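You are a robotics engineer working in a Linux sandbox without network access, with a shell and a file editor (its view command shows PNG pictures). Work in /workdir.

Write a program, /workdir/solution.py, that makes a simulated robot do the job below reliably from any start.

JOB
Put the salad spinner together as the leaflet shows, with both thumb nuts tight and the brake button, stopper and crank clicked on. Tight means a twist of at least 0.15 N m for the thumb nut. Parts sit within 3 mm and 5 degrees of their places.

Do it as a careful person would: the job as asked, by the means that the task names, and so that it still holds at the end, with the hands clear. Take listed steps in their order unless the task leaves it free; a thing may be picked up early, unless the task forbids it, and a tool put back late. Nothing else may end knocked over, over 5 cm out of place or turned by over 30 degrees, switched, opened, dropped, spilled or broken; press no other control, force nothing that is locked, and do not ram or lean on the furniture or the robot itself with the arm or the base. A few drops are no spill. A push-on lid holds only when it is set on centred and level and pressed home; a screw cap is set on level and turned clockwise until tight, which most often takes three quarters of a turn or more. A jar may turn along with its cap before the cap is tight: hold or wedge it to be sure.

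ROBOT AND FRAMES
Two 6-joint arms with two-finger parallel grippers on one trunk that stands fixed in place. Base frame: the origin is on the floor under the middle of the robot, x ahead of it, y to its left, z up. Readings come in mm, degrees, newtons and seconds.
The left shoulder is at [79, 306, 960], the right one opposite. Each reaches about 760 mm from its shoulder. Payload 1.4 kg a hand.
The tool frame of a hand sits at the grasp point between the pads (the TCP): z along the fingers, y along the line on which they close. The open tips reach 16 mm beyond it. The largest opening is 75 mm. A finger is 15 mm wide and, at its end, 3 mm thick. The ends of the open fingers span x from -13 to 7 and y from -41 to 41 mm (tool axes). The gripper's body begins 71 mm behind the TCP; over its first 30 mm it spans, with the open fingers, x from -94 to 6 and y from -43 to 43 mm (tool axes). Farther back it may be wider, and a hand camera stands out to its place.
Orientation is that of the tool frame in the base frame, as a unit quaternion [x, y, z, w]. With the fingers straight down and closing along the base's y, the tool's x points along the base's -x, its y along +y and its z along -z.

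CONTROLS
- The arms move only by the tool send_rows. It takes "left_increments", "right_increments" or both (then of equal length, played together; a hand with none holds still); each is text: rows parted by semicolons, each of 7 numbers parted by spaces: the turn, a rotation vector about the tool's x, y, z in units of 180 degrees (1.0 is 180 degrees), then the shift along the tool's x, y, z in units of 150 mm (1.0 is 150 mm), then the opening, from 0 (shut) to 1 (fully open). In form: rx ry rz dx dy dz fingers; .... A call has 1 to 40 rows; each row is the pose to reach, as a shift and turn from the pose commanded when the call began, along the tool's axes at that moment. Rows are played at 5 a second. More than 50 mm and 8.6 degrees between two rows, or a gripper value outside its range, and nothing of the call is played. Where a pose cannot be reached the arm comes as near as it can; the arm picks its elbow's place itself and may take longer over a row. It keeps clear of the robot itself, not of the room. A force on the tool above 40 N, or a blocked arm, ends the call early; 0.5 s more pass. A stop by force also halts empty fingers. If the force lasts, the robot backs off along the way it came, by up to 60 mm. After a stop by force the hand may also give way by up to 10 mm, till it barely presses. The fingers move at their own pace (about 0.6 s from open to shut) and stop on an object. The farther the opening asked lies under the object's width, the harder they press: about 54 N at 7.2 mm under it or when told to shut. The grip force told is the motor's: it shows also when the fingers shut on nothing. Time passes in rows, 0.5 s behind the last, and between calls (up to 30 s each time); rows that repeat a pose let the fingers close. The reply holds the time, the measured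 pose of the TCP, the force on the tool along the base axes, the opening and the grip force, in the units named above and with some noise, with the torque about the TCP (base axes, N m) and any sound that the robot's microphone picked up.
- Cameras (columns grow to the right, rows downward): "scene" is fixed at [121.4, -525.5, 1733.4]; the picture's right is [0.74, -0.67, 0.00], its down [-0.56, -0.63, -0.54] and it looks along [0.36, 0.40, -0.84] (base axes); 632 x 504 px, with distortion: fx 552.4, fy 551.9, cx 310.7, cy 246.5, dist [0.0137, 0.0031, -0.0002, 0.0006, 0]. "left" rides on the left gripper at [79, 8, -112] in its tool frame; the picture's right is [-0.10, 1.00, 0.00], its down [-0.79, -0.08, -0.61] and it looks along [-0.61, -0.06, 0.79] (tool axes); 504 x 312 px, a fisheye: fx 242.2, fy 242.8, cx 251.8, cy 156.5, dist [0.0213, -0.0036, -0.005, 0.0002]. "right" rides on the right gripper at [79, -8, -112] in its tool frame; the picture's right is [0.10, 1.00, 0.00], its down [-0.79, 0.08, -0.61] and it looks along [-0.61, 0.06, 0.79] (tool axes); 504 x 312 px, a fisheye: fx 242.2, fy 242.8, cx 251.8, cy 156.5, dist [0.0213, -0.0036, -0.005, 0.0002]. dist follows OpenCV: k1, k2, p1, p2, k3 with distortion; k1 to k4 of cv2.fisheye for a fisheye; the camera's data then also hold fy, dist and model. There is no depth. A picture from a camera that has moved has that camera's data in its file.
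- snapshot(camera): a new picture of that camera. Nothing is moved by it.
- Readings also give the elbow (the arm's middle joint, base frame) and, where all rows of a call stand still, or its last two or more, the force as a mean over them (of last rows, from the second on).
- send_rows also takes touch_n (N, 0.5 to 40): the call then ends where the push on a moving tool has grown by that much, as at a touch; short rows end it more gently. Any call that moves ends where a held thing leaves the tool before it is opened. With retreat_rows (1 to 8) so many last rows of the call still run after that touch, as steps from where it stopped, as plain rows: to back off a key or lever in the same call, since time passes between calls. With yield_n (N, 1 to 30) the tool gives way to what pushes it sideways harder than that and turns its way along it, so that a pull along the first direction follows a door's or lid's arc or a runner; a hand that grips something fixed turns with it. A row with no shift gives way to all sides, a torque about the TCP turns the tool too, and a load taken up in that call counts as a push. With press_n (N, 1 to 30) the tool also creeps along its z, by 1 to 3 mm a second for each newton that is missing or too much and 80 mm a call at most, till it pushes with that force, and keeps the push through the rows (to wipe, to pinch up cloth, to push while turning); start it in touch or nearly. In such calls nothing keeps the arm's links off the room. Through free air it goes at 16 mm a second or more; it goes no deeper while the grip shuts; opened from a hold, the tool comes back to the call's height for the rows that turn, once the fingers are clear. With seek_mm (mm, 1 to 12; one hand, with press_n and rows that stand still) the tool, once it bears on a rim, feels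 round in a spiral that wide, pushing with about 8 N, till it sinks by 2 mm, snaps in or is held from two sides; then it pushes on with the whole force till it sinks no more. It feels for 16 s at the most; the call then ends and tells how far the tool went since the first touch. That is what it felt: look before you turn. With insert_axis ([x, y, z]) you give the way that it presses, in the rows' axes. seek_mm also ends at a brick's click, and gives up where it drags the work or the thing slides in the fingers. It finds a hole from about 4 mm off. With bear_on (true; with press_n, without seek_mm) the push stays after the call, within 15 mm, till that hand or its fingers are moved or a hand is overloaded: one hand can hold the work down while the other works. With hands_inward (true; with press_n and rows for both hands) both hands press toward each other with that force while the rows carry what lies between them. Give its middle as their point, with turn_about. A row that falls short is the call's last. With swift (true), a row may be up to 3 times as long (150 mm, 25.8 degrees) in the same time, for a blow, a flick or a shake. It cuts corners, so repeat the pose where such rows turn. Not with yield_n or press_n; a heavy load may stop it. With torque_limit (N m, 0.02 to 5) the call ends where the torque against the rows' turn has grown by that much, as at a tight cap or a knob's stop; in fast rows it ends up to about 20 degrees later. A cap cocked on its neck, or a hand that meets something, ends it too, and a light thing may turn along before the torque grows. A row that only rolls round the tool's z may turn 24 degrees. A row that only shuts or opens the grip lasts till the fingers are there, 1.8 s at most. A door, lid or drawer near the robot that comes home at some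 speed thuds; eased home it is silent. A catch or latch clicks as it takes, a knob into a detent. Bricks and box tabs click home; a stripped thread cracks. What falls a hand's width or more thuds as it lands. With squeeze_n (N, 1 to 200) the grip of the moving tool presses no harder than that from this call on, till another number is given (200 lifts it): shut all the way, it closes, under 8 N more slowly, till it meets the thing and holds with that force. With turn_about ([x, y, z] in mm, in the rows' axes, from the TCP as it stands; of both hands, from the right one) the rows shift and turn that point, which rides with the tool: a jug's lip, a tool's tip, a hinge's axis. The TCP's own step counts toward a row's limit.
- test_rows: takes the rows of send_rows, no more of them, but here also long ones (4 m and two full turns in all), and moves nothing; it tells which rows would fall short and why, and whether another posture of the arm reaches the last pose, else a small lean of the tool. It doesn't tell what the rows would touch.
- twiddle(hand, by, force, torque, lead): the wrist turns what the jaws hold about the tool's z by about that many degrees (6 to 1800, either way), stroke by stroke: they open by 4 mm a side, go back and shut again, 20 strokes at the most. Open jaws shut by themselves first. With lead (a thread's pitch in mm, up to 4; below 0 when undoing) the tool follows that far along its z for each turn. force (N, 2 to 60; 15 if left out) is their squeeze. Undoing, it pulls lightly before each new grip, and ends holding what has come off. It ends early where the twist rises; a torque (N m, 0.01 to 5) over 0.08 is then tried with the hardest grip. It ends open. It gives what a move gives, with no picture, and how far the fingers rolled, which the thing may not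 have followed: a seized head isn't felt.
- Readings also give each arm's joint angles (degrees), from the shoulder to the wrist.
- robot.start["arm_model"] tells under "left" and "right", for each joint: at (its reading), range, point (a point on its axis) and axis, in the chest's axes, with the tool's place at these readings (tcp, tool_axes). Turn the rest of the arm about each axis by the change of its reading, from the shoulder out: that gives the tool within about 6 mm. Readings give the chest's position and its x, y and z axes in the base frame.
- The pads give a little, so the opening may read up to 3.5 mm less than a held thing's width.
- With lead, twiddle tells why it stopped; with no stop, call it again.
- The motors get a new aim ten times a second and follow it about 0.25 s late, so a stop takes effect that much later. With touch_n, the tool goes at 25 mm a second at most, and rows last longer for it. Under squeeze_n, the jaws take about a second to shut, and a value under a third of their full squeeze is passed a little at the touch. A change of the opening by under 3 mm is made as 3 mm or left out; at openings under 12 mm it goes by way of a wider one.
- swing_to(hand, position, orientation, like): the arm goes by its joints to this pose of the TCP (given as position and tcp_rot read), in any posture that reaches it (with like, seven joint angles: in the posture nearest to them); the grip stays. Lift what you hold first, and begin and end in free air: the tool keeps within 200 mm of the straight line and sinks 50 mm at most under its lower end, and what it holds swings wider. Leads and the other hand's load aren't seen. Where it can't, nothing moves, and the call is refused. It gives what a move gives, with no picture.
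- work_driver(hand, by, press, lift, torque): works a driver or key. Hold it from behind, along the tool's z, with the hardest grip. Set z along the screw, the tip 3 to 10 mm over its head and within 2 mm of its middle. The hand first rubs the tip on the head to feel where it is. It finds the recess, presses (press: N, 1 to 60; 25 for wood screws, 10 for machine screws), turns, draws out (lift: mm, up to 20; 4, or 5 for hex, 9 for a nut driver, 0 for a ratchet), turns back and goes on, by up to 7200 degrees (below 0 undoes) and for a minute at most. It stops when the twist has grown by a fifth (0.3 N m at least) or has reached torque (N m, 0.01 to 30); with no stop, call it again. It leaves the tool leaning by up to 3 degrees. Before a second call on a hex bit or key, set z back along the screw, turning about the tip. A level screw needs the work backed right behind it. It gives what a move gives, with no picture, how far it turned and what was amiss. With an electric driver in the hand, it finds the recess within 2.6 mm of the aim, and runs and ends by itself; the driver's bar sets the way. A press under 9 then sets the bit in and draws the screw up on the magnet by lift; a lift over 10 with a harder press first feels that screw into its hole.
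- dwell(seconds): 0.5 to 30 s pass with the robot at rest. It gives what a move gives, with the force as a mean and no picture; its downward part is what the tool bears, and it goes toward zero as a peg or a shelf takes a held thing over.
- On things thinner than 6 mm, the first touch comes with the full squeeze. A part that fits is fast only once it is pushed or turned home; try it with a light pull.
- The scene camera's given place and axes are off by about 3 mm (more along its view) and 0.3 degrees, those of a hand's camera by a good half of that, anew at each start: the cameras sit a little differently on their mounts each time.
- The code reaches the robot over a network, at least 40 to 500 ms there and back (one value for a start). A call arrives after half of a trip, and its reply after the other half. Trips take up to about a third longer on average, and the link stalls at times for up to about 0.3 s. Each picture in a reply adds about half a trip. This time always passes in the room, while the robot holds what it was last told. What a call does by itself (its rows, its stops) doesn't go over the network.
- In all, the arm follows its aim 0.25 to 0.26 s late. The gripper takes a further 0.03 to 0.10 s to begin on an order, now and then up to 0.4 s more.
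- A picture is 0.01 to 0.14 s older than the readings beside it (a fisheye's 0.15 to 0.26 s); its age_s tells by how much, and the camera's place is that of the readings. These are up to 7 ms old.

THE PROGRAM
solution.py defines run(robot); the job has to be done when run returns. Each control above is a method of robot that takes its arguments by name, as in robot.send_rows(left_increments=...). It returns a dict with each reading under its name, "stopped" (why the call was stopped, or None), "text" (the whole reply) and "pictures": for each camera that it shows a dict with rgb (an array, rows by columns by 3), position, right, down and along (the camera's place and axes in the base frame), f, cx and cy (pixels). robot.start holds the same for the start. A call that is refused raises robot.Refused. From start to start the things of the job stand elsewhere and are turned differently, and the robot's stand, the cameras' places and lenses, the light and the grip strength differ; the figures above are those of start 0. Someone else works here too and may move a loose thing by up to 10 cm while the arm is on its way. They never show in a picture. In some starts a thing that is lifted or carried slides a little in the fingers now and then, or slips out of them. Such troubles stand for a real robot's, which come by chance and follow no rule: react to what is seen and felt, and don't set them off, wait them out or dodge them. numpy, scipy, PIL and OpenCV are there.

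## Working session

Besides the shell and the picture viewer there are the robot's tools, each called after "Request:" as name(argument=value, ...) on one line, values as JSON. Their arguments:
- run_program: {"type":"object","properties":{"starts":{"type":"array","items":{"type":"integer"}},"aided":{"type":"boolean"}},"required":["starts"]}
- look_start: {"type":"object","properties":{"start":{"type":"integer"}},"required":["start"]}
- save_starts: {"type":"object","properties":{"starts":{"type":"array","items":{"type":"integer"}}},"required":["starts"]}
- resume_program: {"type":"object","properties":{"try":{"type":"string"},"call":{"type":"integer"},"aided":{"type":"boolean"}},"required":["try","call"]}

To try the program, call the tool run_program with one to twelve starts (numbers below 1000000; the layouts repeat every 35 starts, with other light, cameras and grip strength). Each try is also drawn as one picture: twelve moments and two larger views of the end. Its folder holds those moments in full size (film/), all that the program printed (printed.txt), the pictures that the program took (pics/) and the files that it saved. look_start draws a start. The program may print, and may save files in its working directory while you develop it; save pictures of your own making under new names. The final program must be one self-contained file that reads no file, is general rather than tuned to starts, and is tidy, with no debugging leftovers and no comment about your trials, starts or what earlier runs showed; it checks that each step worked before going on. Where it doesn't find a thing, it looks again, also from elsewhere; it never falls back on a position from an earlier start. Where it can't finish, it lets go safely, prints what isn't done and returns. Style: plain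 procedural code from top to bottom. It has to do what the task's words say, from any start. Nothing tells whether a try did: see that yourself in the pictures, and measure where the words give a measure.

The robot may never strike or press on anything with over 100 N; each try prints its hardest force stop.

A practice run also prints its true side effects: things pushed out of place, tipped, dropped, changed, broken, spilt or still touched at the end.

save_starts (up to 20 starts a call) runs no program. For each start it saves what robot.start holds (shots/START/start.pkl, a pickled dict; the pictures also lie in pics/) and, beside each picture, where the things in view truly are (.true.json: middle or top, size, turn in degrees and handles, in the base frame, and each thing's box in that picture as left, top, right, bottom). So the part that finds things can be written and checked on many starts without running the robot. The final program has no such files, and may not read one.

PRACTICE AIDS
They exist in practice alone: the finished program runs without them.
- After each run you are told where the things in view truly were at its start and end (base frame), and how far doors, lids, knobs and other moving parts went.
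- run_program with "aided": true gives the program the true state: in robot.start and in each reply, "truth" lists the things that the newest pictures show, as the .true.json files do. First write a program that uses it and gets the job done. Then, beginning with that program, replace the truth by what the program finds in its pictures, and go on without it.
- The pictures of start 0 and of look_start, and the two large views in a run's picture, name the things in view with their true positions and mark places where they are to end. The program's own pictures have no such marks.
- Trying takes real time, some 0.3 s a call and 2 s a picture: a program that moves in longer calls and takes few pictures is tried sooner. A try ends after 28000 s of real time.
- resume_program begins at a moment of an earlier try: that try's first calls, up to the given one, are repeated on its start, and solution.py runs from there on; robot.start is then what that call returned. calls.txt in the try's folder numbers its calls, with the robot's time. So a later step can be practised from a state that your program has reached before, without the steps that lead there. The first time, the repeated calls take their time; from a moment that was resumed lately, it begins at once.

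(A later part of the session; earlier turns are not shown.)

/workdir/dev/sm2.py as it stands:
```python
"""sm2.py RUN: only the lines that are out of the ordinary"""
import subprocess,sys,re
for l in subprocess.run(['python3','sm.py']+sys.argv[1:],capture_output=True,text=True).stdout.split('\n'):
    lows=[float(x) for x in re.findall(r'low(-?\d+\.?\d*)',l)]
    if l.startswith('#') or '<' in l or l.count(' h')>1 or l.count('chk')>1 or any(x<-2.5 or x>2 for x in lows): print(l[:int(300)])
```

```bash
cd /workdir/dev; cat j1.py dbg.py r1.py
```

```text
# ---------------------------------------------------------------- the survey

SIDE = {"left": ("cover", "basket", "drive gear", "idler gear", "pinion"),
        "right": ("lid", "crank", "button", "stopper", "first nut", "second nut", "spring")}
CHANCE = np.random.default_rng(0)


def outlooks(hand, scatter=0.0):
    """Poses high over the table that between them show all of it on this hand's side; scatter varies them."""
    poses = []
    for inward, radius, height, tilt in ((0, 310, 260, 5), (38, 380, 250, 10), (33, 520, 230, 30), (0, 450, 230, 20),
                                         (0, 230, 220, -10), (50, 290, 210, -10), (-28, 350, 230, 10)):
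        heading = (CHANCE.uniform(-scatter, scatter) - inward) * np.sign(ARM_BASE[hand][1])
        point = np.r_[ARM_BASE[hand][:2], TABLE + height] + radius * rot("z", heading)[:, 0]
        poses.append(raised(hand, pose(point, hand_axes(heading, tilt)), 0))
    return poses


def note_large_things(view, sightings):
    """Adds what a picture shows of the large things to the sightings, and calibrates the arms by them."""
    for name in ["bowl"] + [name for name in SIDE[view["side"]] if name in LARGE]:
        seen = sight(view, name)
        if seen and np.sqrt(np.diag(seen["covariance"])[:5]).max() < 3 and (name != "basket" or seen["quality"] > 0.8):
            seen["in camera"] = inverse(view["camera"]) @ seen["pose"]
            sightings.append(seen)
        elif seen and name not in THINGS:
            THINGS[name] = upright(seen["pose"], PARTS[name]["levels"][0])
    if sightings:
        calibrate(sightings)


def glimpses(views, name):
    """Where patches of a large thing's colour lie that could be a part of it, the nearest first."""
    points = []
    for view in views:
        for point, area in patches(view, PARTS[name]["colour"], TABLE + 40):
            if area > 0.3 * PARTS[name]["area"] and point[0] < 700 and abs(point[1] - ARM_BASE[view["side"]][1]) < 500:
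                points += [point] * (stands_free(name, point) and all(math.dist(point, other) > 50 for other in points))
    return sorted(points, key=np.linalg.norm)


def survey_side(robot, hand, sightings):
    """Finds the large things on one side and learns the arm's errors by looking at them from several ways."""
    views, main, side = [], SIDE[hand][0], np.sign(ARM_BASE[hand][1])

    def look_from(T, height):
        travel(robot, hand, raised(hand, T, height), height)
        views.append(look(robot, hand))
        note_large_things(views[-1], sightings)

    for T in outlooks(hand):
        if len(views) < 3 or main not in THINGS or ("bowl" not in THINGS and not glimpses(views, "bowl")):
            look_from(T, CRUISE)
    for name in (main, "bowl"):
        for point in glimpses(views, name)[:5]:
            for turn in (0, 40):
                if name not in THINGS:
                    look_from(viewpoint(hand, point, turn * side, 10, 300), CRUISE)
    for name, turn, tilt, distance in (("bowl", 0, 10, 300), ("bowl", 50, 0, 280), ("bowl", -40, 25, 260), (main, -55, 0, 250),
                                       (main, 0, 30, 200), (main, 55, 10, 220), (main, 0, -10, 260)):
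        if name in THINGS:
            point = apply(THINGS[name], PARTS[name]["seed"]) + UP * (30 if name == "bowl" else 0)
            look_from(viewpoint(hand, point, turn * side, tilt, distance, [name]), TABLE + 140)
    park(robot, hand)
    if sum(seen["view"]["side"] == hand for seen in sightings) < 4:
        raise Trouble("the %s hand saw too little of the %s and the bowl" % (hand, main))
    ARMS[hand]["calibrated"] = True
    return views


def map_ground(views):
    """Tells bare table from the trays, and both from all else, by their tints."""
    tints = []
    for view in views:
        eye = view["camera"][:3, 3]
        distance = np.linalg.norm(GRID - eye, axis=2)
        shown = (map_at(view, pixel_lines(view)[1].astype(float), GRID) > 0.9) & (distance < 520)
        scene = [(PARTS[name]["bulk"], shifted(T, -eye)) for name, T in THINGS.items()]
        shown[shown] = first_hits(scene, ((GRID - eye) / distance[..., None])[shown])[2] < 0
        red, green, blue = cv2.split(np.log(cv2.GaussianBlur(view["image"], (0, 0), 1) + 8))
        tints.append(np.ma.masked_array([map_at(view, tint, GRID) for tint in (red + blue - 2 * green, red - blue)], [~shown] * 2))
    tints = np.ma.median(np.ma.array(tints), axis=0)
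    from_bowl = np.linalg.norm((GRID - THINGS["bowl"][:3, 3])[..., :2], axis=2)
    purple, warm = (tints - np.ma.median(tints[:, from_bowl < 130], axis=1)[:, None, None]).filled(9.0)
    table = ndimage.median_filter((np.abs(purple) < 0.06) & (np.abs(warm) < 0.2) | (from_bowl < 90), 5)
    tray = ndimage.binary_opening((np.abs(purple - 0.14) < 0.08) & (np.abs(warm - 0.05) < 0.2), np.ones((3, 3)))
    gap, nearest = ndimage.distance_transform_edt(~(ndimage.binary_opening(table, np.ones((3, 3))) | tray), 5.0, return_indices=True)
    GROUND.update(tray=tray[tuple(nearest)], known=ndimage.binary_fill_holes(gap < 18), room=ndimage.distance_transform_edt(table, 5.0))


def likely_places(views, name):
    """The poses at which the views show a thing, those with the most to bear them out first."""
    found = [seen for view in views for seen in search_picture(view, name)]
    support = [seen["quality"] + sum(other["quality"] - 0.5 for other in found if apart(other["pose"], seen["pose"]) < 12) for seen in found]
    places = []
    for k in np.argsort(support)[::-1]:
        if all(apart(found[k]["pose"], T) > 12 for T in places):
            places.append(found[k]["pose"])
            if name=='spring': print('  candidate %.2f'%support[k],found[k]['pose'][:3,3].round(),error(name,found[k]['pose']))  #D
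    return places


def close_look(robot, name, turn=0.0, tilt=10.0, distance=220.0, hand=None):
    """Looks at a thing from nearby and notes where it is. Returns how far that is from where it was, or None if it doesn't show."""
    point = apply(THINGS[name], (0, -20, 60) if name == "bowl" else PARTS[name]["seed"])
    hand = hand or ("left" if point[1] > 0 else "right")
    go(robot, hand, viewpoint(hand, point, turn, tilt, distance, ["bowl", "basket"] if name in ("bowl", "basket") else [name]))
    seen = sight(look(robot, hand), name)
    print('  look',name,hand,seen and ('q%.2f'%seen['quality'],difference(seen['pose'],THINGS[name]).round(1),error(name,seen['pose'])))  #D
    if seen is None:
        return None
    shift = apart(seen["pose"], THINGS[name])
    note_place(name, seen["pose"])
    return shift


def confirm(robot, name, T):
    """Whether looks from two sides agree that the thing stands at T."""
    THINGS[name] = upright(T)
    for turn, tilt, most in ((-25, 15, 15), (25, 15, 5)):
        shift = close_look(robot, name, turn, tilt, 260 if name in LARGE else 190)
        if shift is None or shift > most:
            del THINGS[name]
            return False
    return True


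def seek(robot, name):
    """Looks all over the table for a thing."""
    last = THINGS.pop(name, None)
    for hand in sorted(ARMS, key=lambda hand: name not in SIDE[hand]):
        for T in outlooks(hand, 10.0):
            go(robot, hand, T)
            if any(confirm(robot, name, place) for place in likely_places([look(robot, hand)], name)[:3]):
                if last is not None and not PARTS[name]["marker"]:
                    THINGS[name] = pose(THINGS[name][:3, 3], last[:3, :3])
                return
    raise Trouble("the %s wasn't found" % name)


def locate(robot, name, hand=None):
    """Makes sure where a thing is now."""
    if name not in THINGS:
        return seek(robot, name)
    for turn, tilt, distance in ((0, 10, 220), (40, 10, 280), (-40, 20, 260), (0, 5, 320), (20, 25, 220)):
        shift = close_look(robot, name, turn, tilt, distance + 20 * (name == "bowl"), hand)
        if shift is not None and shift < 10:
            return None
    if name in ASSEMBLY and len(ASSEMBLY) > 1:
        raise Trouble("the %s doesn't show" % name)
    return seek(robot, name)


def survey(robot):
    """Calibrates both arms, maps the table and notes the parts on it."""
    THINGS.clear()
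    GROUND.clear()
    for hand in ARMS:
        ARMS[hand].update(errors=np.zeros(16), calibrated=False, opening=1.0)
        swing(robot, hand, joints_for(hand, rest_pose(hand)))
    sightings = []
    views = survey_side(robot, "right", sightings) + survey_side(robot, "left", sightings)
    if "bowl" not in THINGS:
        seek(robot, "bowl")
    map_ground([pose_view(view) for view in views])
    for hand, names in SIDE.items():
        for name in names:
            if name not in THINGS:
                places = likely_places([view for view in views if view["side"] == hand or name == "spring"], name)
                if name == "spring":
                    any(confirm(robot, name, place) for place in places[:5])
                elif places:
                    THINGS[name] = upright(places[0])


def find_parts(robot):
    """Seeks the parts that the survey didn't show."""
    for name in SIDE["left"] + SIDE["right"]:
        if name not in THINGS:
            seek(robot, name)
    GROUND["front"] = min(THINGS["bowl"][0, 3], sorted(T[0, 3] for T in THINGS.values())[1])
    # The parts with hexagons lie square to the cover on their tray.
    for name in ("basket", "pinion", "drive gear"):
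        THINGS[name] = pose(THINGS[name][:3, 3], THINGS["cover"][:3, :3])
import pickle, time, copy, traceback, base64, zlib
np.set_printoptions(precision=2, suppress=True, linewidth=200, legacy='1.25')
class Rec:
    """development wrapper: logs every call"""
    def __init__(s,robot):
        s.r=robot; s.Refused=robot.Refused; s.start=robot.start; s.log=[dict(name='start',args={},reply=robot.start)]; s.truth={}; s.take(robot.start)
    def take(s,rep):
        if rep.get('pictures') and 'truth' in rep: TRUTH[0]=rep['truth']
        for t in rep.get('truth',[]):
            n=t['name']
            if n=='thumb nut':
                old=[k for k in ('nutA','nutB') if k in s.truth]
                d=[np.linalg.norm(np.array(s.truth[k]['centre'])-t['centre']) for k in old]
                n=old[int(np.argmin(d))] if old and (len(old)==2 or min(d)<30) else ('nutA','nutB')[len(old)]
            s.truth[n]=t
    def __getattr__(s,n):
        f=getattr(s.r,n)
        def g(**k):
            rep=f(**k); s.log.append(dict(name=n,args=k,reply=rep))
            if n=='snapshot': s.log[-1]['pre']=copy.deepcopy(dict(THINGS=THINGS,ASSEMBLY=ASSEMBLY,held=ARMS[k['camera']]['held'],stack=[x.name for x in traceback.extract_stack()[-6:-2]]))
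            s.take(rep); CALL[0]=len(s.log)-1+s.log[0].get('first',0)
            if rep.get('stopped') or rep.get('heard'): print('  !!',rep.get('stopped'),rep.get('heard'))
            return rep
        return g
    def note(s,**k): s.log[-1].setdefault('note',{}).update(k)
    def mark(s,tag):
        s.note(state=copy.deepcopy({k:globals()[k] for k in STATE_NAMES}),tag=tag,truth=copy.deepcopy(s.truth)); print('==',tag,'call',len(s.log)-1+s.log[0].get('first',0),'t',max((a['reply'] or {}).get('time',0) for a in ARMS.values()))
    def save(s):
        if not getattr(builtins,'REPLAY',False): pickle.dump(s.log,open('log.pkl','wb'))
STATE_NAMES=['ARMS','THINGS','GROUND','ASSEMBLY','DONE','CLICKED']; DONE={}; TRUTH=[[]]
DEBUG=[]
def robot_debug(view,name,quality):
    if DEBUG: DEBUG[0](view,name,quality)
TRUE_NAMES={'bowl':'spinner bowl','basket':'spinner basket','lid':'spinner lid','pinion':'yellow pinion','idler gear':'blue idler gear','drive gear':'white drive gear','cover':'gear cover','spring':'brake spring','crank':'crank wheel','button':'brake button','stopper':'rinse stopper','left tray':'first spinner tray','right tray':'second spinner tray'}
CENTRES={'bowl':(0,-6.3,0),'lid':(0,-6.3,-11),'cover':(27,0,0)}
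def versus(robot,names=None):
    out=[]
    for n,T in THINGS.items():
        if names and n not in names: continue
        c=apply(T,CENTRES.get(n,(0,0,0)))
        C=[robot.truth[k] for k in ([TRUE_NAMES[n]] if n in TRUE_NAMES else ['nutA','nutB']) if k in robot.truth]
        if not C: out.append(n+' ?'); continue
        t=min(C,key=lambda t:np.linalg.norm(np.array(t['centre'])-c))
        out.append('%s %s%s'%(n,(c-np.r_[t['centre'][:2],t['foot_top_z'][0]]).round(1),' y%.1f'%wrap(bearing(T[:3,0])-t.get('yaw',0)) if PARTS[n]['marker'] or 'tray' in n else ''))
    print('vs truth:','; '.join(out))
import builtins,sys
OUT=[]; CALL=[0]
def print(*a,**k):
    OUT.append('%4d '%CALL[0]+' '.join(str(x) for x in a).replace('array','').replace("'",''))
    if getattr(builtins,'ECHO',False): builtins.print(*a)
def finish(robot):
    robot.save()
    if not getattr(builtins,'REPLAY',False): open('out.txt','w').write('\n'.join(OUT)+'\n')
    builtins.print(OUT[-1][-400:])

def resume(robot):
    robot=Rec(robot); S=pickle.loads(zlib.decompress(base64.b64decode(STATE)))
    for k in STATE_NAMES: globals()[k].clear(); (globals()[k].extend if k=='ASSEMBLY' else globals()[k].update)(S.get(k,{}))
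    if 'basket' not in THINGS and 'cover' in THINGS: PARTS['bowl'].update(FILLED_BOWL)
    robot.log[0]['first']=S['FIRST']; robot.truth=S['TRUTH']; robot.take(robot.start)
    return robot
def tell(robot,*names):
    for n in names:
        t=robot.truth.get(TRUE_NAMES.get(n,n))
        if t: print('  true',n,t['centre'],'yaw',t.get('yaw'),'tilt',t.get('tilt'),t['foot_top_z'])

def true_of(name,near=None):
    C=[t for t in TRUTH[0] if t['name']==TRUE_NAMES.get(name,'thumb nut') and 'centre' in t]
    if not C: return None
    t=C[0] if near is None else min(C,key=lambda t:np.linalg.norm(np.array(t['centre'])-near))
    R=rot('z',t.get('yaw') or 0); c=np.array(CENTRES.get(name,(0,0,0)),float)
    return pose(np.r_[t['centre'][:2],t['centre'][2]-HALF[name]],R)@pose(-c),t
HALF={'bowl':50.5,'basket':47.5,'lid':14,'pinion':5,'idler gear':5,'drive gear':16,'cover':9,'spring':13,'first nut':14,'second nut':14,'crank':17.5,'button':10.5,'stopper':10}
def error(name,T):
    r=true_of(name,T[:3,3])
    if r is None: return ''
    return 'E[%.1f %.1f %.1f y%.0f t%.0f]'%(*(T-r[0])[:3,3],wrap(bearing(T[:3,0])-bearing(r[0][:3,0])) if PARTS[name]['marker'] or name in('pinion','basket') else 0,r[1].get('tilt') or 0)
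def relative(name):
    b=true_of(SEATS[name]['base']); r=b and true_of(name,apply(b[0],SEATS[name]['poses'][0][:3,3]))
    if not r: return ''
    D=inverse(b[0])@r[0]
    return 'R[%.1f %.1f %.1f y%.0f t%.0f]'%(*(D[:3,3]-SEATS[name]['poses'][0][:3,3]),bearing(D[:3,0]),r[1].get('tilt') or 0)
def run(robot):
    robot = resume(robot) if 'STATE' in globals() else Rec(robot)
    try:
        if 'STATE' not in globals(): ARMS.update({hand: new_arm(robot.start, hand) for hand in ARM_BASE})
        for k,(text,*step) in enumerate(job_steps()):
            if k<DONE.get('n',0): continue
            if not persist(robot,*step): persist(robot,clear_hands); raise Trouble(text)
            if k==1: versus(robot)
            DONE['n']=k+1; robot.mark(text.split('the ')[1]+'T'*text.startswith('tight'))
            if text==globals().get('LAST'): break
        persist(robot,clear_hands)
        print('all done; troubles:',[l[:70] for l in OUT if 'trouble:' in l][:5])
    except Exception as e:
        print(traceback.format_exc()[-1500:]); print('FAILED',repr(e))
    finish(robot)
```

```bash
cd /workdir/dev; cat m.py g.py
```

```text
# ---------------------------------------------------------------- moving the arms

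FRICTION = np.array([0.35, 1.45, 1.0, 0.7, 0.6, 0.6])
STIFFNESS = np.radians([80.0, 80.0, 80.0, 10.0, 10.0, 10.0])
SHAKE, WRIST = FRICTION * [1, 1, 1, -1, 1, -1], np.array([0, 0, 0, 1, 1, 1])
CRUISE = TABLE + 185.0
HAND_CORNERS = [(x, side * y, z) for side in (-1, 1) for x, y, z in ((10, 62, -71), (-94, 62, -71), (110, 35, -88), (110, 35, -130))]

# An arm's errors: six joint offsets, the shift and turn of its camera, the shoulder's give, and the shift of its
# TCP in a middle posture, where the offsets act by these levers.
ERROR_SPREAD = np.r_[1.0, 1.0, 1.2, [2.7] * 3, [1.6] * 3, [0.2] * 3, 0.05, [2.5] * 3]
LEVERS = jacobian("left", solve_joints("left", pose([400, 300, 850], DOWN)))[:3]
ARMS = {}


class Trouble(Exception):
    """A step went otherwise than planned."""


def new_arm(reply, hand):
    return {"errors": np.zeros(16), "calibrated": False, "sag": np.array([0, 0.17, 0.17, 0, 0, 0]), "reply": reply,
            "command": joints_of(reply, hand), "stopped": False, "opening": 1.0, "heard": "", "held": None}


def joint_errors(errors, q):
    load = 8.4 * np.sin(np.radians(q[..., 1:2])) + 3.5 * np.sin(np.radians(q[..., 1:2] + q[..., 2:3] + 76)) - 6.0
    return errors[:6] + (0.06 + errors[12]) * load * np.eye(6)[1]


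def true_tool(hand, q, errors=None):
    errors = ARMS[hand]["errors"] if errors is None else errors
    return shifted(forward(hand, q + joint_errors(errors, q)), errors[13:] - LEVERS @ errors[:6])


def readings_at(hand, T):
    """The joint readings that truly put the TCP at a pose, or at each of an array of poses; NaN near a joint's limit."""
    errors = ARMS[hand]["errors"]
    q = solve_joints(hand, shifted(T, LEVERS @ errors[:6] - errors[13:]))
    q = q - joint_errors(errors, q)
    return np.where(np.all((q > JOINT_LOW + 2) & (q < JOINT_HIGH - 2) & (q[..., 2:3] > -66), -1, keepdims=True), q, np.nan)


def joints_for(hand, T):
    """The joint readings for a pose of the TCP, or None if it is out of reach or near the robot's own body."""
    q = readings_at(hand, T)
    if np.isnan(q[0]) or (T[0, 3] < 240 and T[2, 3] < 880):
        return None
    corners = apply(forward(hand, q), HAND_CORNERS)
    if np.any((corners[:, 0] < 172) & (corners[:, 2] < 860)) or np.hypot(*(corners - ARM_BASE[hand])[:, :2].T).min() < 85:
        return None
    return q


def read_joints(hand):
    """The joint readings, refined by the finer reading of the TCP's position."""
    reply = ARMS[hand]["reply"]
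    q = joints_of(reply, hand)
    levers = jacobian(hand, q)[:3]
    return q + levers.T @ np.linalg.solve(levers @ levers.T + 10 * np.eye(3), reply[hand + "_position"] - forward(hand, q)[:3, 3])


def aim(hand):
    return true_tool(hand, ARMS[hand]["command"])


def rows_text(steps, opening):
    return "; ".join(" ".join("%.7f" % v for v in (*turn_vector(D[:3, :3]) / 180, *D[:3, 3] / 150, opening)) for D in steps)


def play(robot, hand, rows):
    """Runs the arm through rows of joint angles."""
    arm = ARMS[hand]
    fine = [arm["command"]]
    for q in rows:
        step = difference(forward(hand, q), forward(hand, fine[-1]))
        count = int(max(np.linalg.norm(step[:3]) / 49, np.linalg.norm(step[3:]) / 8.4)) + 1
        fine += list(np.linspace(fine[-1], q, count + 1)[1:])
    for first in range(1, len(fine), 40):
        origin, batch = inverse(forward(hand, arm["command"])), fine[first:first + 40]
        text = rows_text([origin @ forward(hand, q) for q in batch], arm["opening"])
        arm["reply"] = robot.send_rows(**{hand + "_increments": text})
        arm["command"] = batch[-1]
        arm["heard"] += str(arm["reply"].get("heard") or "")
        robot.note(cmd=arm["command"], hand=hand)  #D
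        if arm["reply"]["stopped"] or "out of reach" in arm["reply"]["text"]:
            arm["command"], arm["stopped"] = read_joints(hand), True
            raise Trouble("the %s arm was stopped: %s" % (hand, arm["reply"]["stopped"] or "out of reach"))


def swing(robot, hand, q):
    """Goes to joint angles from any commanded pose."""
    T = forward(hand, q)
    ARMS[hand]["reply"] = reply = robot.swing_to(hand=hand, position=T[:3, 3].tolist(),
                                                 orientation=Rotation.from_matrix(T[:3, :3]).as_quat().tolist())
    ARMS[hand]["command"], ARMS[hand]["stopped"] = q, bool(reply["stopped"])
    if reply["stopped"]:
        ARMS[hand]["command"] = read_joints(hand)
        raise Trouble("the %s arm was stopped: %s" % (hand, reply["stopped"]))


def straight(hand, A, B):
    """Joint angles along the straight way from one pose of the TCP to another."""
    step = difference(B, A)
    count = int(max(np.linalg.norm(step[:3]) / 15, np.linalg.norm(step[3:]) / 5)) + 1
    way = [joints_for(hand, nudged(A, step * (k + 1) / count)) for k in range(count)]
    if way[-1] is None:
        raise Trouble("the %s arm can't reach its aim" % hand)
    return [q for q in way if q is not None]


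def paced(hand, way, pace=32.0):
    """Rows along a way of joint angles that starts at the commanded ones, easing in and out."""
    way = np.array([ARMS[hand]["command"]] + list(way))
    steps = [difference(forward(hand, b), forward(hand, a)) for a, b in zip(way, way[1:])]
    marks = np.cumsum([0] + [1e-6 + max(np.linalg.norm(s[:3]), 5 * np.linalg.norm(s[3:])) / pace for s in steps])
    count = int(marks[-1]) + 3
    speed = np.minimum(np.minimum(np.arange(1, count + 1), np.arange(count, 0, -1)), 3)
    return [np.array([np.interp(s, marks, angles) for angles in way.T]) for s in np.cumsum(speed) / speed.sum() * marks[-1]]


def raised(hand, T, height):
    """T brought up to a height; drawn toward the arm's base and tilted outward as far as the reach there asks for."""
    T = shifted(T, UP * max(0.0, height - T[2, 3]))
    inward, sideways, _ = rot("z", bearing(ARM_BASE[hand] - T[:3, 3])).T
    return next((P for P in (nudged(T, k * np.r_[5 * inward, 1.2 * sideways]) for k in range(30)) if joints_for(hand, P) is not None), T)


def way_up(hand, T, height):
    """Joint angles from T up to a height, as straight and as far as the arm's reach allows."""
    levels = np.linspace(T[2, 3], height, int((height - T[2, 3]) / 12) + 2)[1:] if height > T[2, 3] else []
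    return [q for q in (joints_for(hand, raised(hand, T, level)) for level in levels) if q is not None]


def way_over(hand, T, height):
    """Up to a height, across, and down to T."""
    rise = [ARMS[hand]["command"]] + way_up(hand, aim(hand), height)
    fall = way_up(hand, T, height)[::-1] + straight(hand, T, T)
    return rise[1:] + list(np.linspace(rise[-1], fall[0], 9)[1:]) + fall[1:]


def leading(hand, rows):
    """The rows with each joint led by its friction, so that the arm doesn't trail them."""
    steps = np.diff([ARMS[hand]["command"]] + rows, axis=0)
    lead, led = np.zeros(6), []
    for q, step in zip(rows, steps):
        lead = np.clip(lead + 4 * step, -0.85 * FRICTION, 0.85 * FRICTION)
        led.append(q + lead)
    return led + led[-1:] + rows[-1:]


def settling(q, joints=1, size=1.6, count=12):
    """Rows that shake the joints ever less about q, so that friction leaves them close to it."""
    sizes = np.linspace(size, 0.7, count) * (-1) ** np.arange(count)
    return [q + SHAKE * joints * sizes[0] / 2] + [q + SHAKE * joints * size for size in np.repeat(sizes, 2)[1:]] + [q]


def travel(robot, hand, T, height=CRUISE):
    play(robot, hand, leading(hand, paced(hand, way_over(hand, T, height))))


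def move(robot, hand, T, pace=20.0):
    play(robot, hand, leading(hand, paced(hand, straight(hand, aim(hand), T), pace)))


def arrive(robot, hand, goal, tolerance=1.3):
    """Settles the arm on joint angles that it is near to."""
    arm = ARMS[hand]
    for _ in range(3):
        play(robot, hand, settling(goal - arm["sag"], size=1.5, count=10))
        miss = read_joints(hand) - goal
        arm["sag"] = arm["sag"] + miss * [0.3, 0.6, 0.6, 0.3, 0.3, 0.3]
        print('    arrive',(jacobian(hand, goal)[:3] @ miss).round(1))  #D
        if np.linalg.norm(jacobian(hand, goal)[:3] @ miss * [1, 1, 0.7]) < tolerance:
            break


def finger_gap(hand):
    return ARMS[hand]["reply"][hand + "_finger_gap"]


def set_fingers(robot, hand, width, rows=4):
    ARMS[hand]["opening"] = min(1.0, width / 75.0)
    play(robot, hand, [ARMS[hand]["command"]] * rows)


def lift(robot, hand, height, pace=10.0):
    way = way_up(hand, aim(hand), aim(hand)[2, 3] + height)
    if way:
        play(robot, hand, leading(hand, paced(hand, way, pace)))


def rest_pose(hand):
    return pose([270.0, ARM_BASE[hand][1] * 1.25, TABLE + 250], DOWN)


# ---------------------------------------------------------------- choosing poses

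def surface_points(corners, spacing):
    """Points along all lines between the corners of a convex piece that lie on its surface."""
    corners = np.array(corners, float)
    pairs = {tuple(sorted((face[k], face[k - 1]))) for face in ConvexHull(corners).simplices for k in range(3)}
    return np.vstack([np.linspace(corners[a], corners[b], int(np.linalg.norm(corners[a] - corners[b]) / spacing) + 2) for a, b in pairs])


FINGER_POINTS = np.vstack([
    surface_points([(7, 0, 16), (7, 3, 16), (-4, 0, 16), (-4, 3, 16), (9, 0, -4), (9, 7, -4), (-24, 0, -4), (-24, 5, -4)], 5),
    surface_points([(9, 0, -4), (9, 7, -4), (-24, 0, -4), (10, 24, -53), (10, 24, -70), (-94, 0, -70), (-94, 12, -70)], 12)])
BODY_POINTS = np.vstack([surface_points([(x, y, z) for x in (-94, 10) for y in (-46, 46) for z in (-71, -130)], 15),
                         surface_points([(x, y, z) for x in (10, 105) for y in (-30, 30) for z in (-92, -135)], 15)])


def clearance(T, width, ignored=()):
    """How far the hand at T, opened so wide, stays from all known things; its upper parts count as 8 mm nearer."""
    finger = FINGER_POINTS + (0, width / 2, 0)
    points = np.vstack([finger, finger * (1, -1, 1), BODY_POINTS])
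    margins = np.clip(-points[:, 2] / 6, 0, 8)
    points = apply(T, points)
    least = min(30.0, (points[:, 2] - margins)[margins > 0].min() - TRAY)
    for name, place in THINGS.items():
        if name not in ignored:
            local = apply(inverse(place), points)
            for piece in PARTS[name]["bulk"]:
                near = np.all((local > piece["corners"].min(0) - 38) & (local < piece["corners"].max(0) + 38), 1)
                if near.any():
                    least = min(least, ((local[near] @ piece["normals"].T - piece["offsets"]).max(1) - margins[near]).min())
    return least


def strain(hand, T):
    """For a pose or an array of poses: a cost that grows as the arm nears its limits, and is infinite beyond them."""
    q = readings_at(hand, T)
    room = np.minimum(q - JOINT_LOW, JOINT_HIGH - q)
    cost = (np.maximum(0, -35 - q[..., 2]) / 10) ** 2 + np.sum((np.maximum(0, 20 - room) / 8) ** 2, -1)
    cost = cost + (np.maximum(0, 265 - T[..., 0, 3]) / 5) ** 2 * (T[..., 2, 3] < 880)
    return np.nan_to_num(cost + (q[..., 4] / 40) ** 2 + (q[..., 5] / 90) ** 2, nan=math.inf)


def in_plain_view(eye, point, ignored):
    line = (point - eye) / np.linalg.norm(point - eye)
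    scene = [(PARTS[name]["bulk"], shifted(T, -eye)) for name, T in THINGS.items() if name not in ignored]
    return first_hits(scene, line[None])[0][0] > np.linalg.norm(point - eye) - 25


def viewpoint(hand, point, turn=0.0, tilt=10.0, distance=220.0, ignored=()):
    """A pose of the hand that shows point above the fingers: turned so far from the arm's own way, if it can be."""
    ahead, poses, costs = bearing(point - ARM_BASE[hand]), [], []
    for more_turn in (0, -15, 15, -30, 30, -50, 50, -75, 75):
        for lean in range(-10, 45, 10):
            axes = hand_axes(ahead + turn + more_turn, lean)
            for rise in (15, 21, 27):
                for farther in (0, 30, 60, 100, 150):
                    poses.append(pose(point - axes @ (rot("y", -rise) @ UP * (distance + farther) + MOUNT[hand][:3, 3]), axes))
                    costs.append((more_turn / 15) ** 2 + ((lean - tilt) / 12) ** 2 + ((rise - 19) / 6) ** 2 + (farther / 35) ** 2)
    for k in np.argsort(costs + strain(hand, np.array(poses)) / 2):
        T = poses[k]
        if T[0, 3] > 190 and T[2, 3] > TABLE + 55 and joints_for(hand, T) is not None:
            if clearance(T, 75) > 18 and in_plain_view((T @ MOUNT[hand])[:3, 3], point, ignored):
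                return T
    raise Trouble("the %s hand finds no place to look from" % hand)


def other_hand(hand):
    return "left" if hand == "right" else "right"


def park(robot, hand):
    if np.linalg.norm((aim(hand) - rest_pose(hand))[:3, 3]) > 40:
        travel(robot, hand, rest_pose(hand))


def go(robot, hand, T):
    """Travels to T by the lowest way that is clear, with the other hand out of the way."""
    park(robot, other_hand(hand))
    height = CRUISE
    if ARMS[hand]["held"] is None:
        width, least = 75 * ARMS[hand]["opening"], min(aim(hand)[2, 3], T[2, 3])
        needed = min(15.0, clearance(aim(hand), width) - 1, clearance(T, width) - 1)
        height = next((level for level in np.arange(least, CRUISE, 35.0)
                       if all(clearance(true_tool(hand, q), width) > needed for q in way_over(hand, T, level))), CRUISE)
    travel(robot, hand, T, height)
```

Request:
run_program(starts=[76,89,99], aided=true)

```text
start 76: the program ran to its end; ended at 2442 s after 1029 calls; force stops 1, the hardest at 40 N; side effects: spinner bowl on the floor; spinner basket on the floor; spinner lid on the floor; spinner pinion on the floor; spinner idler on the floor; spinner drive on the floor; picture: runs/039_start76/film.png
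truly, at the start (base frame, mm): spinner bowl middle [417.0, 7.0, 790.0], turned -70.0 degrees; spinner basket middle [546.0, 345.0, 792.0], turned -90.0 degrees; spinner lid middle [566.0, -237.0, 758.0], turned -84.0 degrees; yellow pinion middle [420.0, 380.0, 755.0], turned -90.0 degrees; blue idler gear middle [420.0, 310.0, 755.0], turned -90.0 degrees; white drive gear middle [420.0, 225.0, 766.0], turned -90.0 degrees; gear cover middle [546.0, 203.0, 753.0], turned -90.0 degrees; brake spring middle [416.0, -196.0, 757.0], turned 53.0 degrees; thumb nut middle [565.0, -384.0, 758.0], turned -84.0 degrees; thumb nut middle [507.0, -390.0, 758.0], turned -84.0 degrees; crank wheel middle [637.0, -377.0, 761.0], turned -84.0 degrees; brake button middle [444.0, -300.0, 754.0], turned -84.0 degrees; rinse stopper middle [450.0, -357.0, 754.0], turned -84.0 degrees; first spinner tray middle [500.0, 285.0, 748.0], turned -90.0 degrees; second spinner tray middle [543.0, -286.0, 747.0], turned -84.0 degrees
truly, at the end (base frame, mm): spinner bowl middle [459.0, 57.0, 45.0], turned -145.0 degrees; spinner basket middle [401.0, 443.0, 48.0], turned 42.0 degrees; spinner lid middle [270.0, -252.0, 29.0], turned 81.0 degrees; brake spring middle [424.0, 72.0, 747.0], turned 120.0 degrees; crank wheel middle [636.0, -377.0, 761.0], turned -85.0 degrees; brake button middle [443.0, -300.0, 754.0], turned -85.0 degrees; rinse stopper middle [448.0, -357.0, 754.0], turned -85.0 degrees; first spinner tray middle [500.0, 286.0, 748.0], turned -90.0 degrees; second spinner tray middle [542.0, -286.0, 747.0], turned -85.0 degrees
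1029 FAILED Trouble(fit the spring)

start 89: the program ran to its end; ended at 2375 s after 951 calls; force stops 0; side effects: none; picture: runs/039_start89/film.png
truly, at the start (base frame, mm): spinner bowl middle [478.0, -144.0, 790.0], turned -90.0 degrees; spinner basket middle [514.0, 174.0, 792.0], turned -86.0 degrees; spinner lid middle [523.0, -454.0, 758.0], turned -88.0 degrees; yellow pinion middle [386.0, 201.0, 755.0], turned -86.0 degrees; blue idler gear middle [391.0, 131.0, 755.0], turned -86.0 degrees; white drive gear middle [396.0, 46.0, 766.0], turned -86.0 degrees; gear cover middle [523.0, 33.0, 753.0], turned -86.0 degrees; brake spring middle [377.0, -276.0, 753.0], turned -158.0 degrees; thumb nut middle [512.0, -600.0, 758.0], turned -88.0 degrees; thumb nut middle [454.0, -602.0, 758.0], turned -88.0 degrees; crank wheel middle [585.0, -598.0, 761.0], turned -88.0 degrees; brake button middle [397.0, -509.0, 754.0], turned -88.0 degrees; rinse stopper middle [399.0, -566.0, 754.0], turned -88.0 degrees; first spinner tray middle [472.0, 111.0, 748.0], turned -86.0 degrees; green napkin middle [621.0, 407.0, 757.0], its own corners [[702.0, 469.0, 741.0], [646.0, 368.0, 741.0], [628.0, 261.0, 741.0], [510.0, 489.0, 741.0]], 40% lying open; second spinner tray middle [497.0, -501.0, 747.0], turned -88.0 degrees
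truly, at the end (base frame, mm): spinner bowl middle [392.0, -124.0, 790.0], turned -154.0 degrees; spinner basket middle [394.0, -129.0, 798.0], turned -94.0 degrees; spinner lid middle [391.0, -124.0, 838.0], turned -155.0 degrees; blue idler gear middle [374.0, -139.0, 839.0], turned -123.0 degrees; white drive gear middle [345.0, -152.0, 850.0], turned -95.0 degrees; gear cover middle [369.0, -141.0, 843.0], turned -155.0 degrees; thumb nut middle [385.0, -83.0, 853.0], turned -47.0 degrees; thumb nut middle [424.0, -166.0, 853.0], turned -61.0 degrees; crank wheel middle [345.0, -152.0, 873.0], turned -36.0 degrees; brake button middle [443.0, -106.0, 854.0], turned -34.0 degrees; rinse stopper middle [337.0, -94.0, 845.0], turned -34.0 degrees; second spinner tray middle [495.0, -500.0, 747.0], turned -88.0 degrees; first spinner tray middle [472.0, 111.0, 748.0], turned -86.0 degrees; green napkin middle [621.0, 407.0, 757.0], its own corners [[702.0, 469.0, 741.0], [646.0, 368.0, 741.0], [628.0, 261.0, 741.0], [510.0, 489.0, 741.0]], 40% lying open
 951 all done; troubles: [ 901 trouble: the grip on the crank is wrong]

start 99: the program ran to its end; ended at 2162 s after 923 calls; force stops 0; side effects: none; picture: runs/039_start99/film.png
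truly, at the start (base frame, mm): spinner bowl middle [408.0, -146.0, 790.0], turned 65.0 degrees; spinner basket middle [469.0, 197.0, 792.0], turned -90.0 degrees; spinner lid middle [480.0, -396.0, 758.0], turned -78.0 degrees; yellow pinion middle [343.0, 232.0, 755.0], turned -90.0 degrees; blue idler gear middle [343.0, 162.0, 755.0], turned -90.0 degrees; white drive gear middle [343.0, 77.0, 766.0], turned -90.0 degrees; gear cover middle [469.0, 55.0, 753.0], turned -90.0 degrees; brake spring middle [565.0, -234.0, 753.0], turned -15.0 degrees; thumb nut middle [493.0, -542.0, 758.0], turned -78.0 degrees; thumb nut middle [437.0, -553.0, 758.0], turned -78.0 degrees; crank wheel middle [565.0, -527.0, 761.0], turned -78.0 degrees; brake button middle [365.0, -471.0, 754.0], turned -78.0 degrees; rinse stopper middle [376.0, -527.0, 754.0], turned -78.0 degrees; first spinner tray middle [423.0, 137.0, 748.0], turned -90.0 degrees; second spinner tray middle [462.0, -446.0, 747.0], turned -78.0 degrees
truly, at the end (base frame, mm): spinner bowl middle [332.0, -102.0, 790.0], turned -169.0 degrees; spinner basket middle [333.0, -108.0, 798.0], turned -109.0 degrees; spinner lid middle [332.0, -102.0, 838.0], turned -170.0 degrees; gear cover middle [306.0, -113.0, 843.0], turned -169.0 degrees; thumb nut middle [353.0, -151.0, 853.0], turned -48.0 degrees; thumb nut middle [336.0, -61.0, 853.0], turned -31.0 degrees; crank wheel middle [280.0, -118.0, 873.0], turned 11.0 degrees; brake button middle [386.0, -98.0, 854.0], turned -8.0 degrees; rinse stopper middle [287.0, -59.0, 845.0], turned 7.0 degrees; second spinner tray middle [461.0, -447.0, 747.0], turned -78.0 degrees; first spinner tray middle [423.0, 136.0, 748.0], turned -90.0 degrees; green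 napkin middle [621.0, 407.0, 757.0], its own corners [[702.0, 469.0, 741.0], [646.0, 368.0, 741.0], [628.0, 261.0, 741.0], [510.0, 489.0, 741.0]], 40% lying open
 923 all done; troubles: []
```

```bash
cd /workdir/dev; python3 sm2.py 039_start76 | cut -c1-200 | head -120
```

```text
##### 039_start76
lid        135 r c1.1 t16 low-3.9 q0.76 rel(-1.8 0.0 -0.4) h1.1 chk q0.75 -0.3,0.2,0.5 R[0.4 0.9 1.2 y-1 t0]
drive gear 277 l c2.3 t16 low0.6 q0.55 rel(-0.7 -0.9 1.2) h8.1 h8.5 h-0.2 chk q0.55 -0.6,-0.4,0. R[0.1 0.4 -1.0 y-55 t0]
second nut 589 r c1.0 t16 low-5.9 q0.94 rel(-0.9 -0.3 1.2) h-0.3 chk q0.81 -0.7,0.7,-0. R[0.5 0.3 -1.0 y34 t0]
... r c1.1 t16 low1.2 q0.73 rel() h-0.5 <819   !! None thud> chk False q0.00 0.,0.,0. R[-47.4 -21.9 -103.0 y-126 t90] chk False q0.00 0.5,-0.3,0. R[-47.4 -21.9 -103.0 y-126 t90] chk False q0.00 0.,0.,
```

View /workdir/runs/039_start76/film.png

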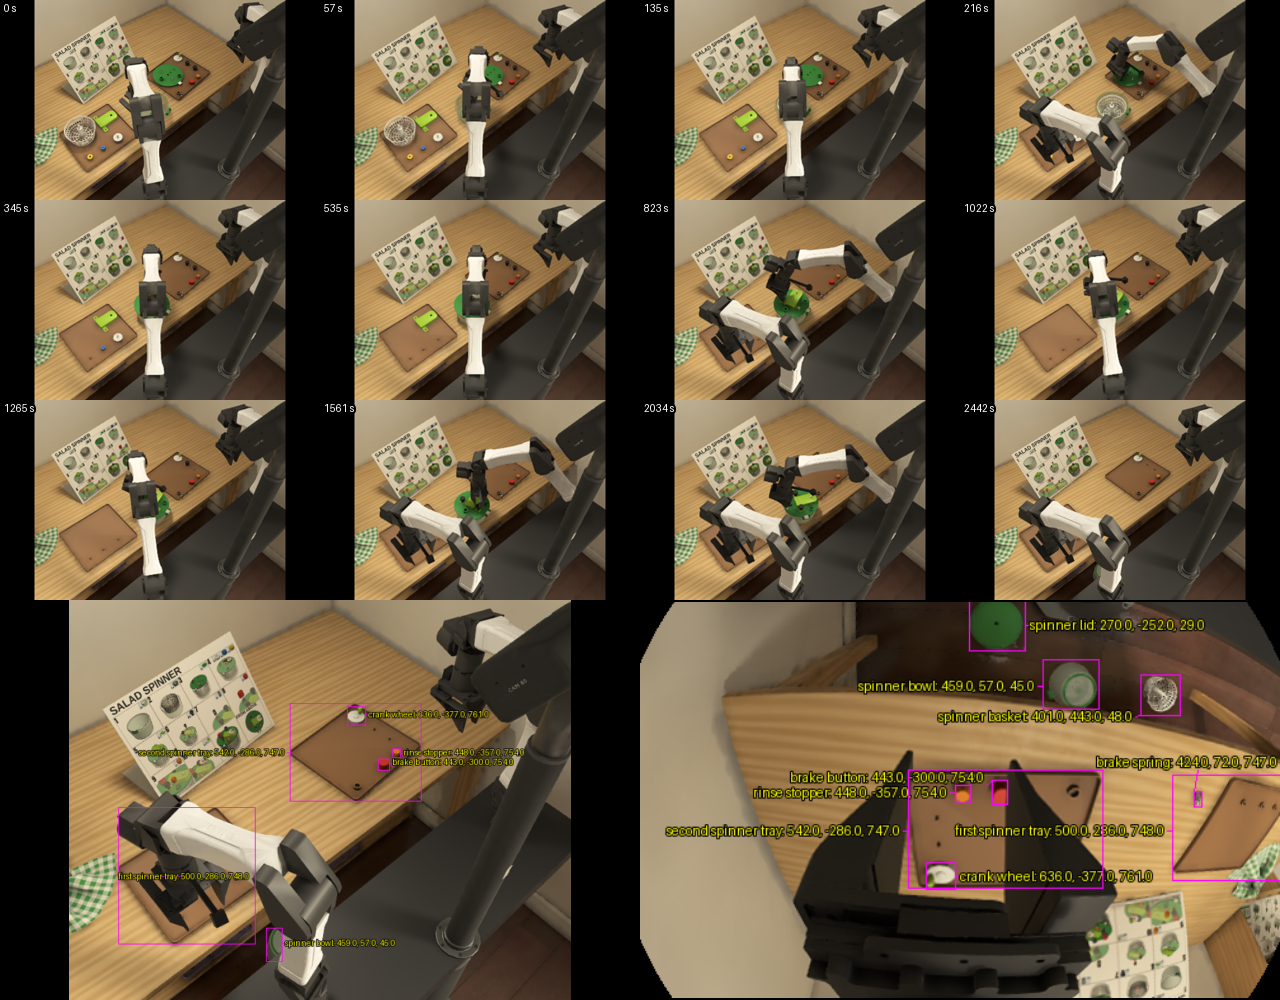

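```bash
cd /workdir/runs/039_start76; grep -n "== second nutT" out.txt; awk '$1>=770 && $1<=835' out.txt | cut -c1-220; grep -v "^ *[0-9]*    " out.txt | awk '$1<=110' | cut -c1-250 | tail -30
```

```text
578: 786 == second nutT call 786 t 1990.1
 773   base lid (q0.89, ([-0.3, -1.2,  0. , -0.1,  0.2, -0.5]), E[-1.0 0.4 1.5 y-0 t0])
 773   stroke right tilt 2 180 R[-0.6 -0.6 -7.0 y46 t0]
 774     arrive [-1.3 -0.4  0.1]
 776     turn 25 M [-0.17, 0.31, 0.15] F [-0.8, -0.5, 12.1] lag 2.1
 777     turn 50 M [0.0, 0.32, 0.24] F [-0.1, -1.1, 12.6] lag 2.3
 778     turn 55 M [0.08, 0.33, 0.31] F [0.1, -1.4, 20.1] lag 2.5
 779     turn 60 M [0.09, 0.39, 0.28] F [0.1, -2.1, 20.7] lag 2.8
 780     turn 65 M [0.04, 0.4, 0.27] F [0.2, -0.6, 20.2] lag 2.7
 781     turn 70 M [0.14, 0.36, 0.27] F [-0.6, -1.1, 20.2] lag 2.7
 782     turn 75 M [0.28, 0.28, 0.28] F [-1.3, -1.8, 19.6] lag 2.8
 783     turn 80 M [0.12, 0.35, 0.41] F [1.2, -0.6, 21.5] lag 3.4
 785   tight after 2240.0
 786 == second nutT call 786 t 1990.1
 788   look spring right (q0.83, ([ 1.1,  0.5,  0. , -0. ,  0. ,  0. ]), E[2.2 1.2 -0.0 y0 t0])
 788 plan spring right cost 1.1 grip [ 0.  0. 15.] q [ 15.  30.  26. -74.   4.   1.] [ 46.  46. -27. -38.   3.  -3.] tilt 16
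 790   pick look spring q0.88 [ 0.4 -2.  -0.   0.   0.  -0. ] E[2.7 -0.8 -0.0 y0 t0]
 792   pick look spring q0.78 [-1.1  0.6 -0.  -0.  -0.  -0. ] E[1.6 -0.2 -0.1 y0 t0]
 793     off [-1.07  2.4 ] [-4.2  0.2  0.5  0. ]
 794     off [ 1.01 -0.11] [-4.4 -0.5  0.1 -0.4]
 795   lowered 1 [-0.4 -0.1  1.2  0.3  0.4  0.4] [-0.7, 0.5, 0.4]
 798   held spring q0.73 [ 0.1 -1.2 -0.   0.  -0.   0. ] gap 11.5 E[0.1 0.6 -0.1 y0 t2]
 800   held spring q0.73 [-0.2  0.2  0.  -0.  -0.  -0. ] gap 11.5 E[1.7 0.3 1.6 y0 t0]
 800   base lid None
 802   held spring q0.73 [-0.1  0.4  0.  -0.   0.  -0. ] gap 11.5 E[2.9 -0.1 2.3 y0 t2]
 802   base lid None
 804     arrive [2.  2.4 4. ]
 805     arrive [ -4.2  -4.3 -14.4]
 806     arrive [-1.6 -0.4 -1.9]
 806     off [1.23 0.13] [-5.  -0.7  0.7 -0.1]
 807     off [-4.87 -3.99] [-13.1  -1.8   2.1   0. ]
 808     off [0.79 0.76] [-13.3  -0.7   1.    0. ]
 809     off [0.77 0.97] [-11.4  -0.6   1.   -0. ]
 811   lowered 2 [-1.3 -2.  -4.5 -0.7  0.3  0. ] [-0.5, -0.1, -0.1]
 812     press 0 4.0 [ 1.7  2.7  6.5 -0.1 -0.2  0. ] F [0.5, 1.5, -0.7] 
 813     press 0 4.0 [ 2.2  3.8  4.3  0.1 -0.4  0.2] F [1.5, 0.8, -0.4] 
 814     press 0 4.0 [ 6.5  5.1  9.   0.9 -1.2 -0.1] F [0.1, -0.9, -0.3] 
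 815     press 1 4.0 [ 1.4  1.5  5.9 -0.1 -0.3 -0. ] F [1.5, 1.9, 0.5] 
 816     press 1 4.0 [ 0.8 -1.2 -1.2 -0.5  0.1 -0. ] F [1.7, 2.2, 0.1] 
 817     press 1 0.0 [ 4.4  2.5 -0.5 -0.  -0.4 -0. ] F [-0.3, 0.1, 0.0] 
 817   insert spring try 0 0 0 height -0.5
 819   !! None thud
 823   base lid None
 823   check spring left False q0.00 [0. 0. 0. 0. 0. 0.] R[-47.4 -21.9 -103.0 y-126 t90]
 825   base lid None
 825   check spring left False q0.00 [ 0.5 -0.3  0.   0.   0.  -0. ] R[-47.4 -21.9 -103.0 y-126 t90]
 827   base lid None
 827   check spring left False q0.00 [0. 0. 0. 0. 0. 0.] R[-47.4 -21.9 -103.0 y-126 t90]
 827 trouble: the spring doesnt show in its place
 832   look spring left (q0.66, ([ -95.1, -182.9,  -94.7,    0. ,    0. ,  -26.8]), E[-115.0 -196.4 10.0 y0 t90])
 835   look spring right (q0.66, ([118.2, -69.4,  -0. ,  -0. ,   0. , -26.8]), E[3.2 -265.8 10.0 y0 t90])
  48 == table call 48 t 90.3
  48 vs truth: bowl [ 1.3 -0.3  0. ] y-0.0; lid [ 0.9 -1.  -0.6] y-0.7; cover [1.  0.3 0. ] y-0.1; basket [2.  1.7 0. ]; drive gear [1.6 1.8 0. ]; idler gear [0.6 2.3 0. ]; pinion [0.2 3.  0. ]; crank [ 0.6 -0.9  0. ] y-3.0; button [ 0.5 -0.3 -0. ]; 
  48 == parts call 48 t 90.3
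  51   look bowl left (q0.90, ([-0.2, -0.2,  1.3, -0.5,  0.3,  0.1]), E[1.1 -0.5 1.8 y0 t0])
  51 sites 360 now 23 best 19 [424.   9.] -70
  51 == bowl call 51 t 98.5
  53   look bowl left (q0.87, ([-0.4, -0.5,  0.3, -0.5,  0.3, -0.1]), E[0.7 -1.0 2.0 y-0 t0])
  55   look basket left (q0.88, ([ 0.2, -0.5, -1.8,  0. , -0.1, -0. ]), E[2.2 1.1 -2.3 y-0 t0])
  55 plan basket left cost 1.0 grip [ 0.  0. 55.] q [  5.  48. -16. -50.   1.  -0.] [-40.  43.  -9. -52.   2.   5.] tilt 16
  57   pick look basket q0.86 [ 0.1  1.   0.8  0.1 -0.  -0. ] E[2.2 2.1 -1.5 y-0 t0]
  59   pick look basket q0.86 [-0.3 -1.1 -0.7  0.   0.  -0. ] E[2.0 1.0 -2.2 y-0 t0]
  63   lowered 2 [ 0.  -0.3 -0.6 -0.1  0.   0. ] [-1.1, 0.0, 0.6]
  66   held basket q0.80 [-0.2 -0.6  0.2  0.1  0.   0. ] gap 20.6 E[0.4 0.7 -0.3 y-0 t3]
  68   held basket q0.82 [-0.1  0.  -0.   0.   0.  -0. ] gap 20.6 E[1.2 2.2 2.2 y-0 t2]
  68   base bowl (q0.89, ([ 1.3,  1.2,  0.1, -0.2,  0.3,  0.1]), E[2.0 0.2 2.1 y0 t0])
  70   held basket q0.82 [ 0.1 -0.1 -0.1  0.   0.  -0. ] gap 20.6 E[0.4 1.7 1.7 y-0 t1]
  70   base bowl (q0.83, ([-0.8,  0.3, -0.2, -0.5,  0.2,  0.3]), E[1.3 0.5 1.9 y0 t0])
  77   lowered 2 [-3.1  2.2 -4.6  0.6  0.8  0.1] [0.1, 0.7, 0.5]
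  83   insert basket try 0 0 0 height -0.5
  88   check basket left True q0.85 [-1.2 -1.5 -1.  -0.8 -0.3 -0. ] R[-0.2 -0.9 1.0 y-60 t0]
  88 == basket call 88 t 185.6
  90   look bowl left (q0.86, ([-1. , -1.4, -0.4, -0.8,  0.3,  0.2]), E[0.4 -0.8 1.5 y0 t0])
  93   look lid right (q0.82, ([-0.3,  0.9, -0.1, -0.3,  0.2,  0.1]), E[0.5 -0.2 -0.7 y-1 t0])
  93 plan lid right cost 1.1 grip [-54.   0.   3.] q [ 12.  58. -27. -50.   4.   1.] [ 46.  47. -25. -40.  -1. -18.] tilt 16
  95   base bowl (q0.83, ([ 1.6,  1.2,  0.1,  0.2, -0.5,  0. ]), E[2.0 0.4 1.6 y0 t0])
  97   pick look lid q0.84 [ 0.2  1.4  0.3 -0.1  0.2 -0.1] E[0.7 1.2 -0.4 y-1 t0]
  99   pick look lid q0.84 [ 0.1  0.4 -0.2 -0.2  0.1 -0. ] E[0.8 1.6 -0.6 y-1 t0]
 106   lowered 4 [-3.4 -0.3 -3.9  0.6  0.7  0.1] [-3.0, -0.5, 0.4]
 109   held lid q0.77 [-0.3 -1.   0.5  0.3  0.2 -0. ] gap 21.0 E[0.5 1.8 -0.4 y0 t3]
```

```bash
cd /workdir/runs/039_start76; grep -E "base lid|stroke|!!" out.txt | awk '$1>=560 && $1<=790' | cut -c1-150 | awk 'NR%3==0' | tail -25;  cd /workdir/dev; cat pics.py | head -30; python3 pics.py 039_start76 "[773,788,790,798,800,802,823,825]" 3 "(0,0,504,312,1)"
```

```text
 589   base lid (q0.94, ([ 0. ,  0.9,  0.8, -0.4,  0.3,  0.3]), E[1.0 0.2 1.3 y-0 t0])
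 609   base lid (q0.89, ([ 0.2, -2.7,  0.5, -0. ,  0.3, -2.3]), E[-0.3 0.2 1.4 y1 t0])
 623   stroke right tilt 2 180 R[-0.9 0.8 -2.0 y37 t0]
 653   base lid (q0.84, ([ 0.4, -1.4,  0. , -0. ,  0.2, -1.1]), E[0.0 -0.3 1.4 y0 t0])
 669   stroke right tilt 2 180 R[0.1 0.4 -4.0 y-138 t0]
 697   base lid (q0.93, ([-0.5,  0.5,  0. , -0.1,  0.2, -0.1]), E[-0.8 0.3 1.5 y-0 t0])
 713   stroke right tilt 2 180 R[-0.4 -0.5 -5.0 y44 t0]
 743   base lid (q0.91, ([-1.1, -1.9, -0.6, -0.1,  0.2, -1.3]), E[-0.8 0.3 1.4 y1 t0])
 759   stroke right tilt 2 180 R[-0.4 0.4 -7.0 y-134 t0]
import sys,glob,cv2,numpy as np
d=glob.glob('/workdir/runs/'+sys.argv[1]+'*')[0]; sel=eval(sys.argv[2]); cols=int(sys.argv[3]) if len(sys.argv)>3 else 3
F=sorted(f for f in glob.glob(d+'/pics/*.png') if not f.split('/')[-1].startswith('000'))
F=F[sel] if isinstance(sel,slice) else [f for f in F if int(f.split('/')[-1].split('_')[0]) in sel]
box=eval(sys.argv[4]) if len(sys.argv)>4 else (0,0,504,240,1)
I=[]
for f in F:
    im=cv2.imread(f)[box[1]:box[3],box[0]:box[2]][::-1,::-1].copy(); im=cv2.resize(im,None,fx=box[4],fy=box[4],interpolation=cv2.INTER_CUBIC); cv2.putText(im,f.split('/')[-1][:5],(2,12),0,.45,(0,255,255)); I.append(im)
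while len(I)%cols: I.append(I[0]*0)
cv2.imwrite('/tmp/a.png',np.vstack([np.hstack(I[i:i+cols]) for i in range(0,len(I),cols)]))
```

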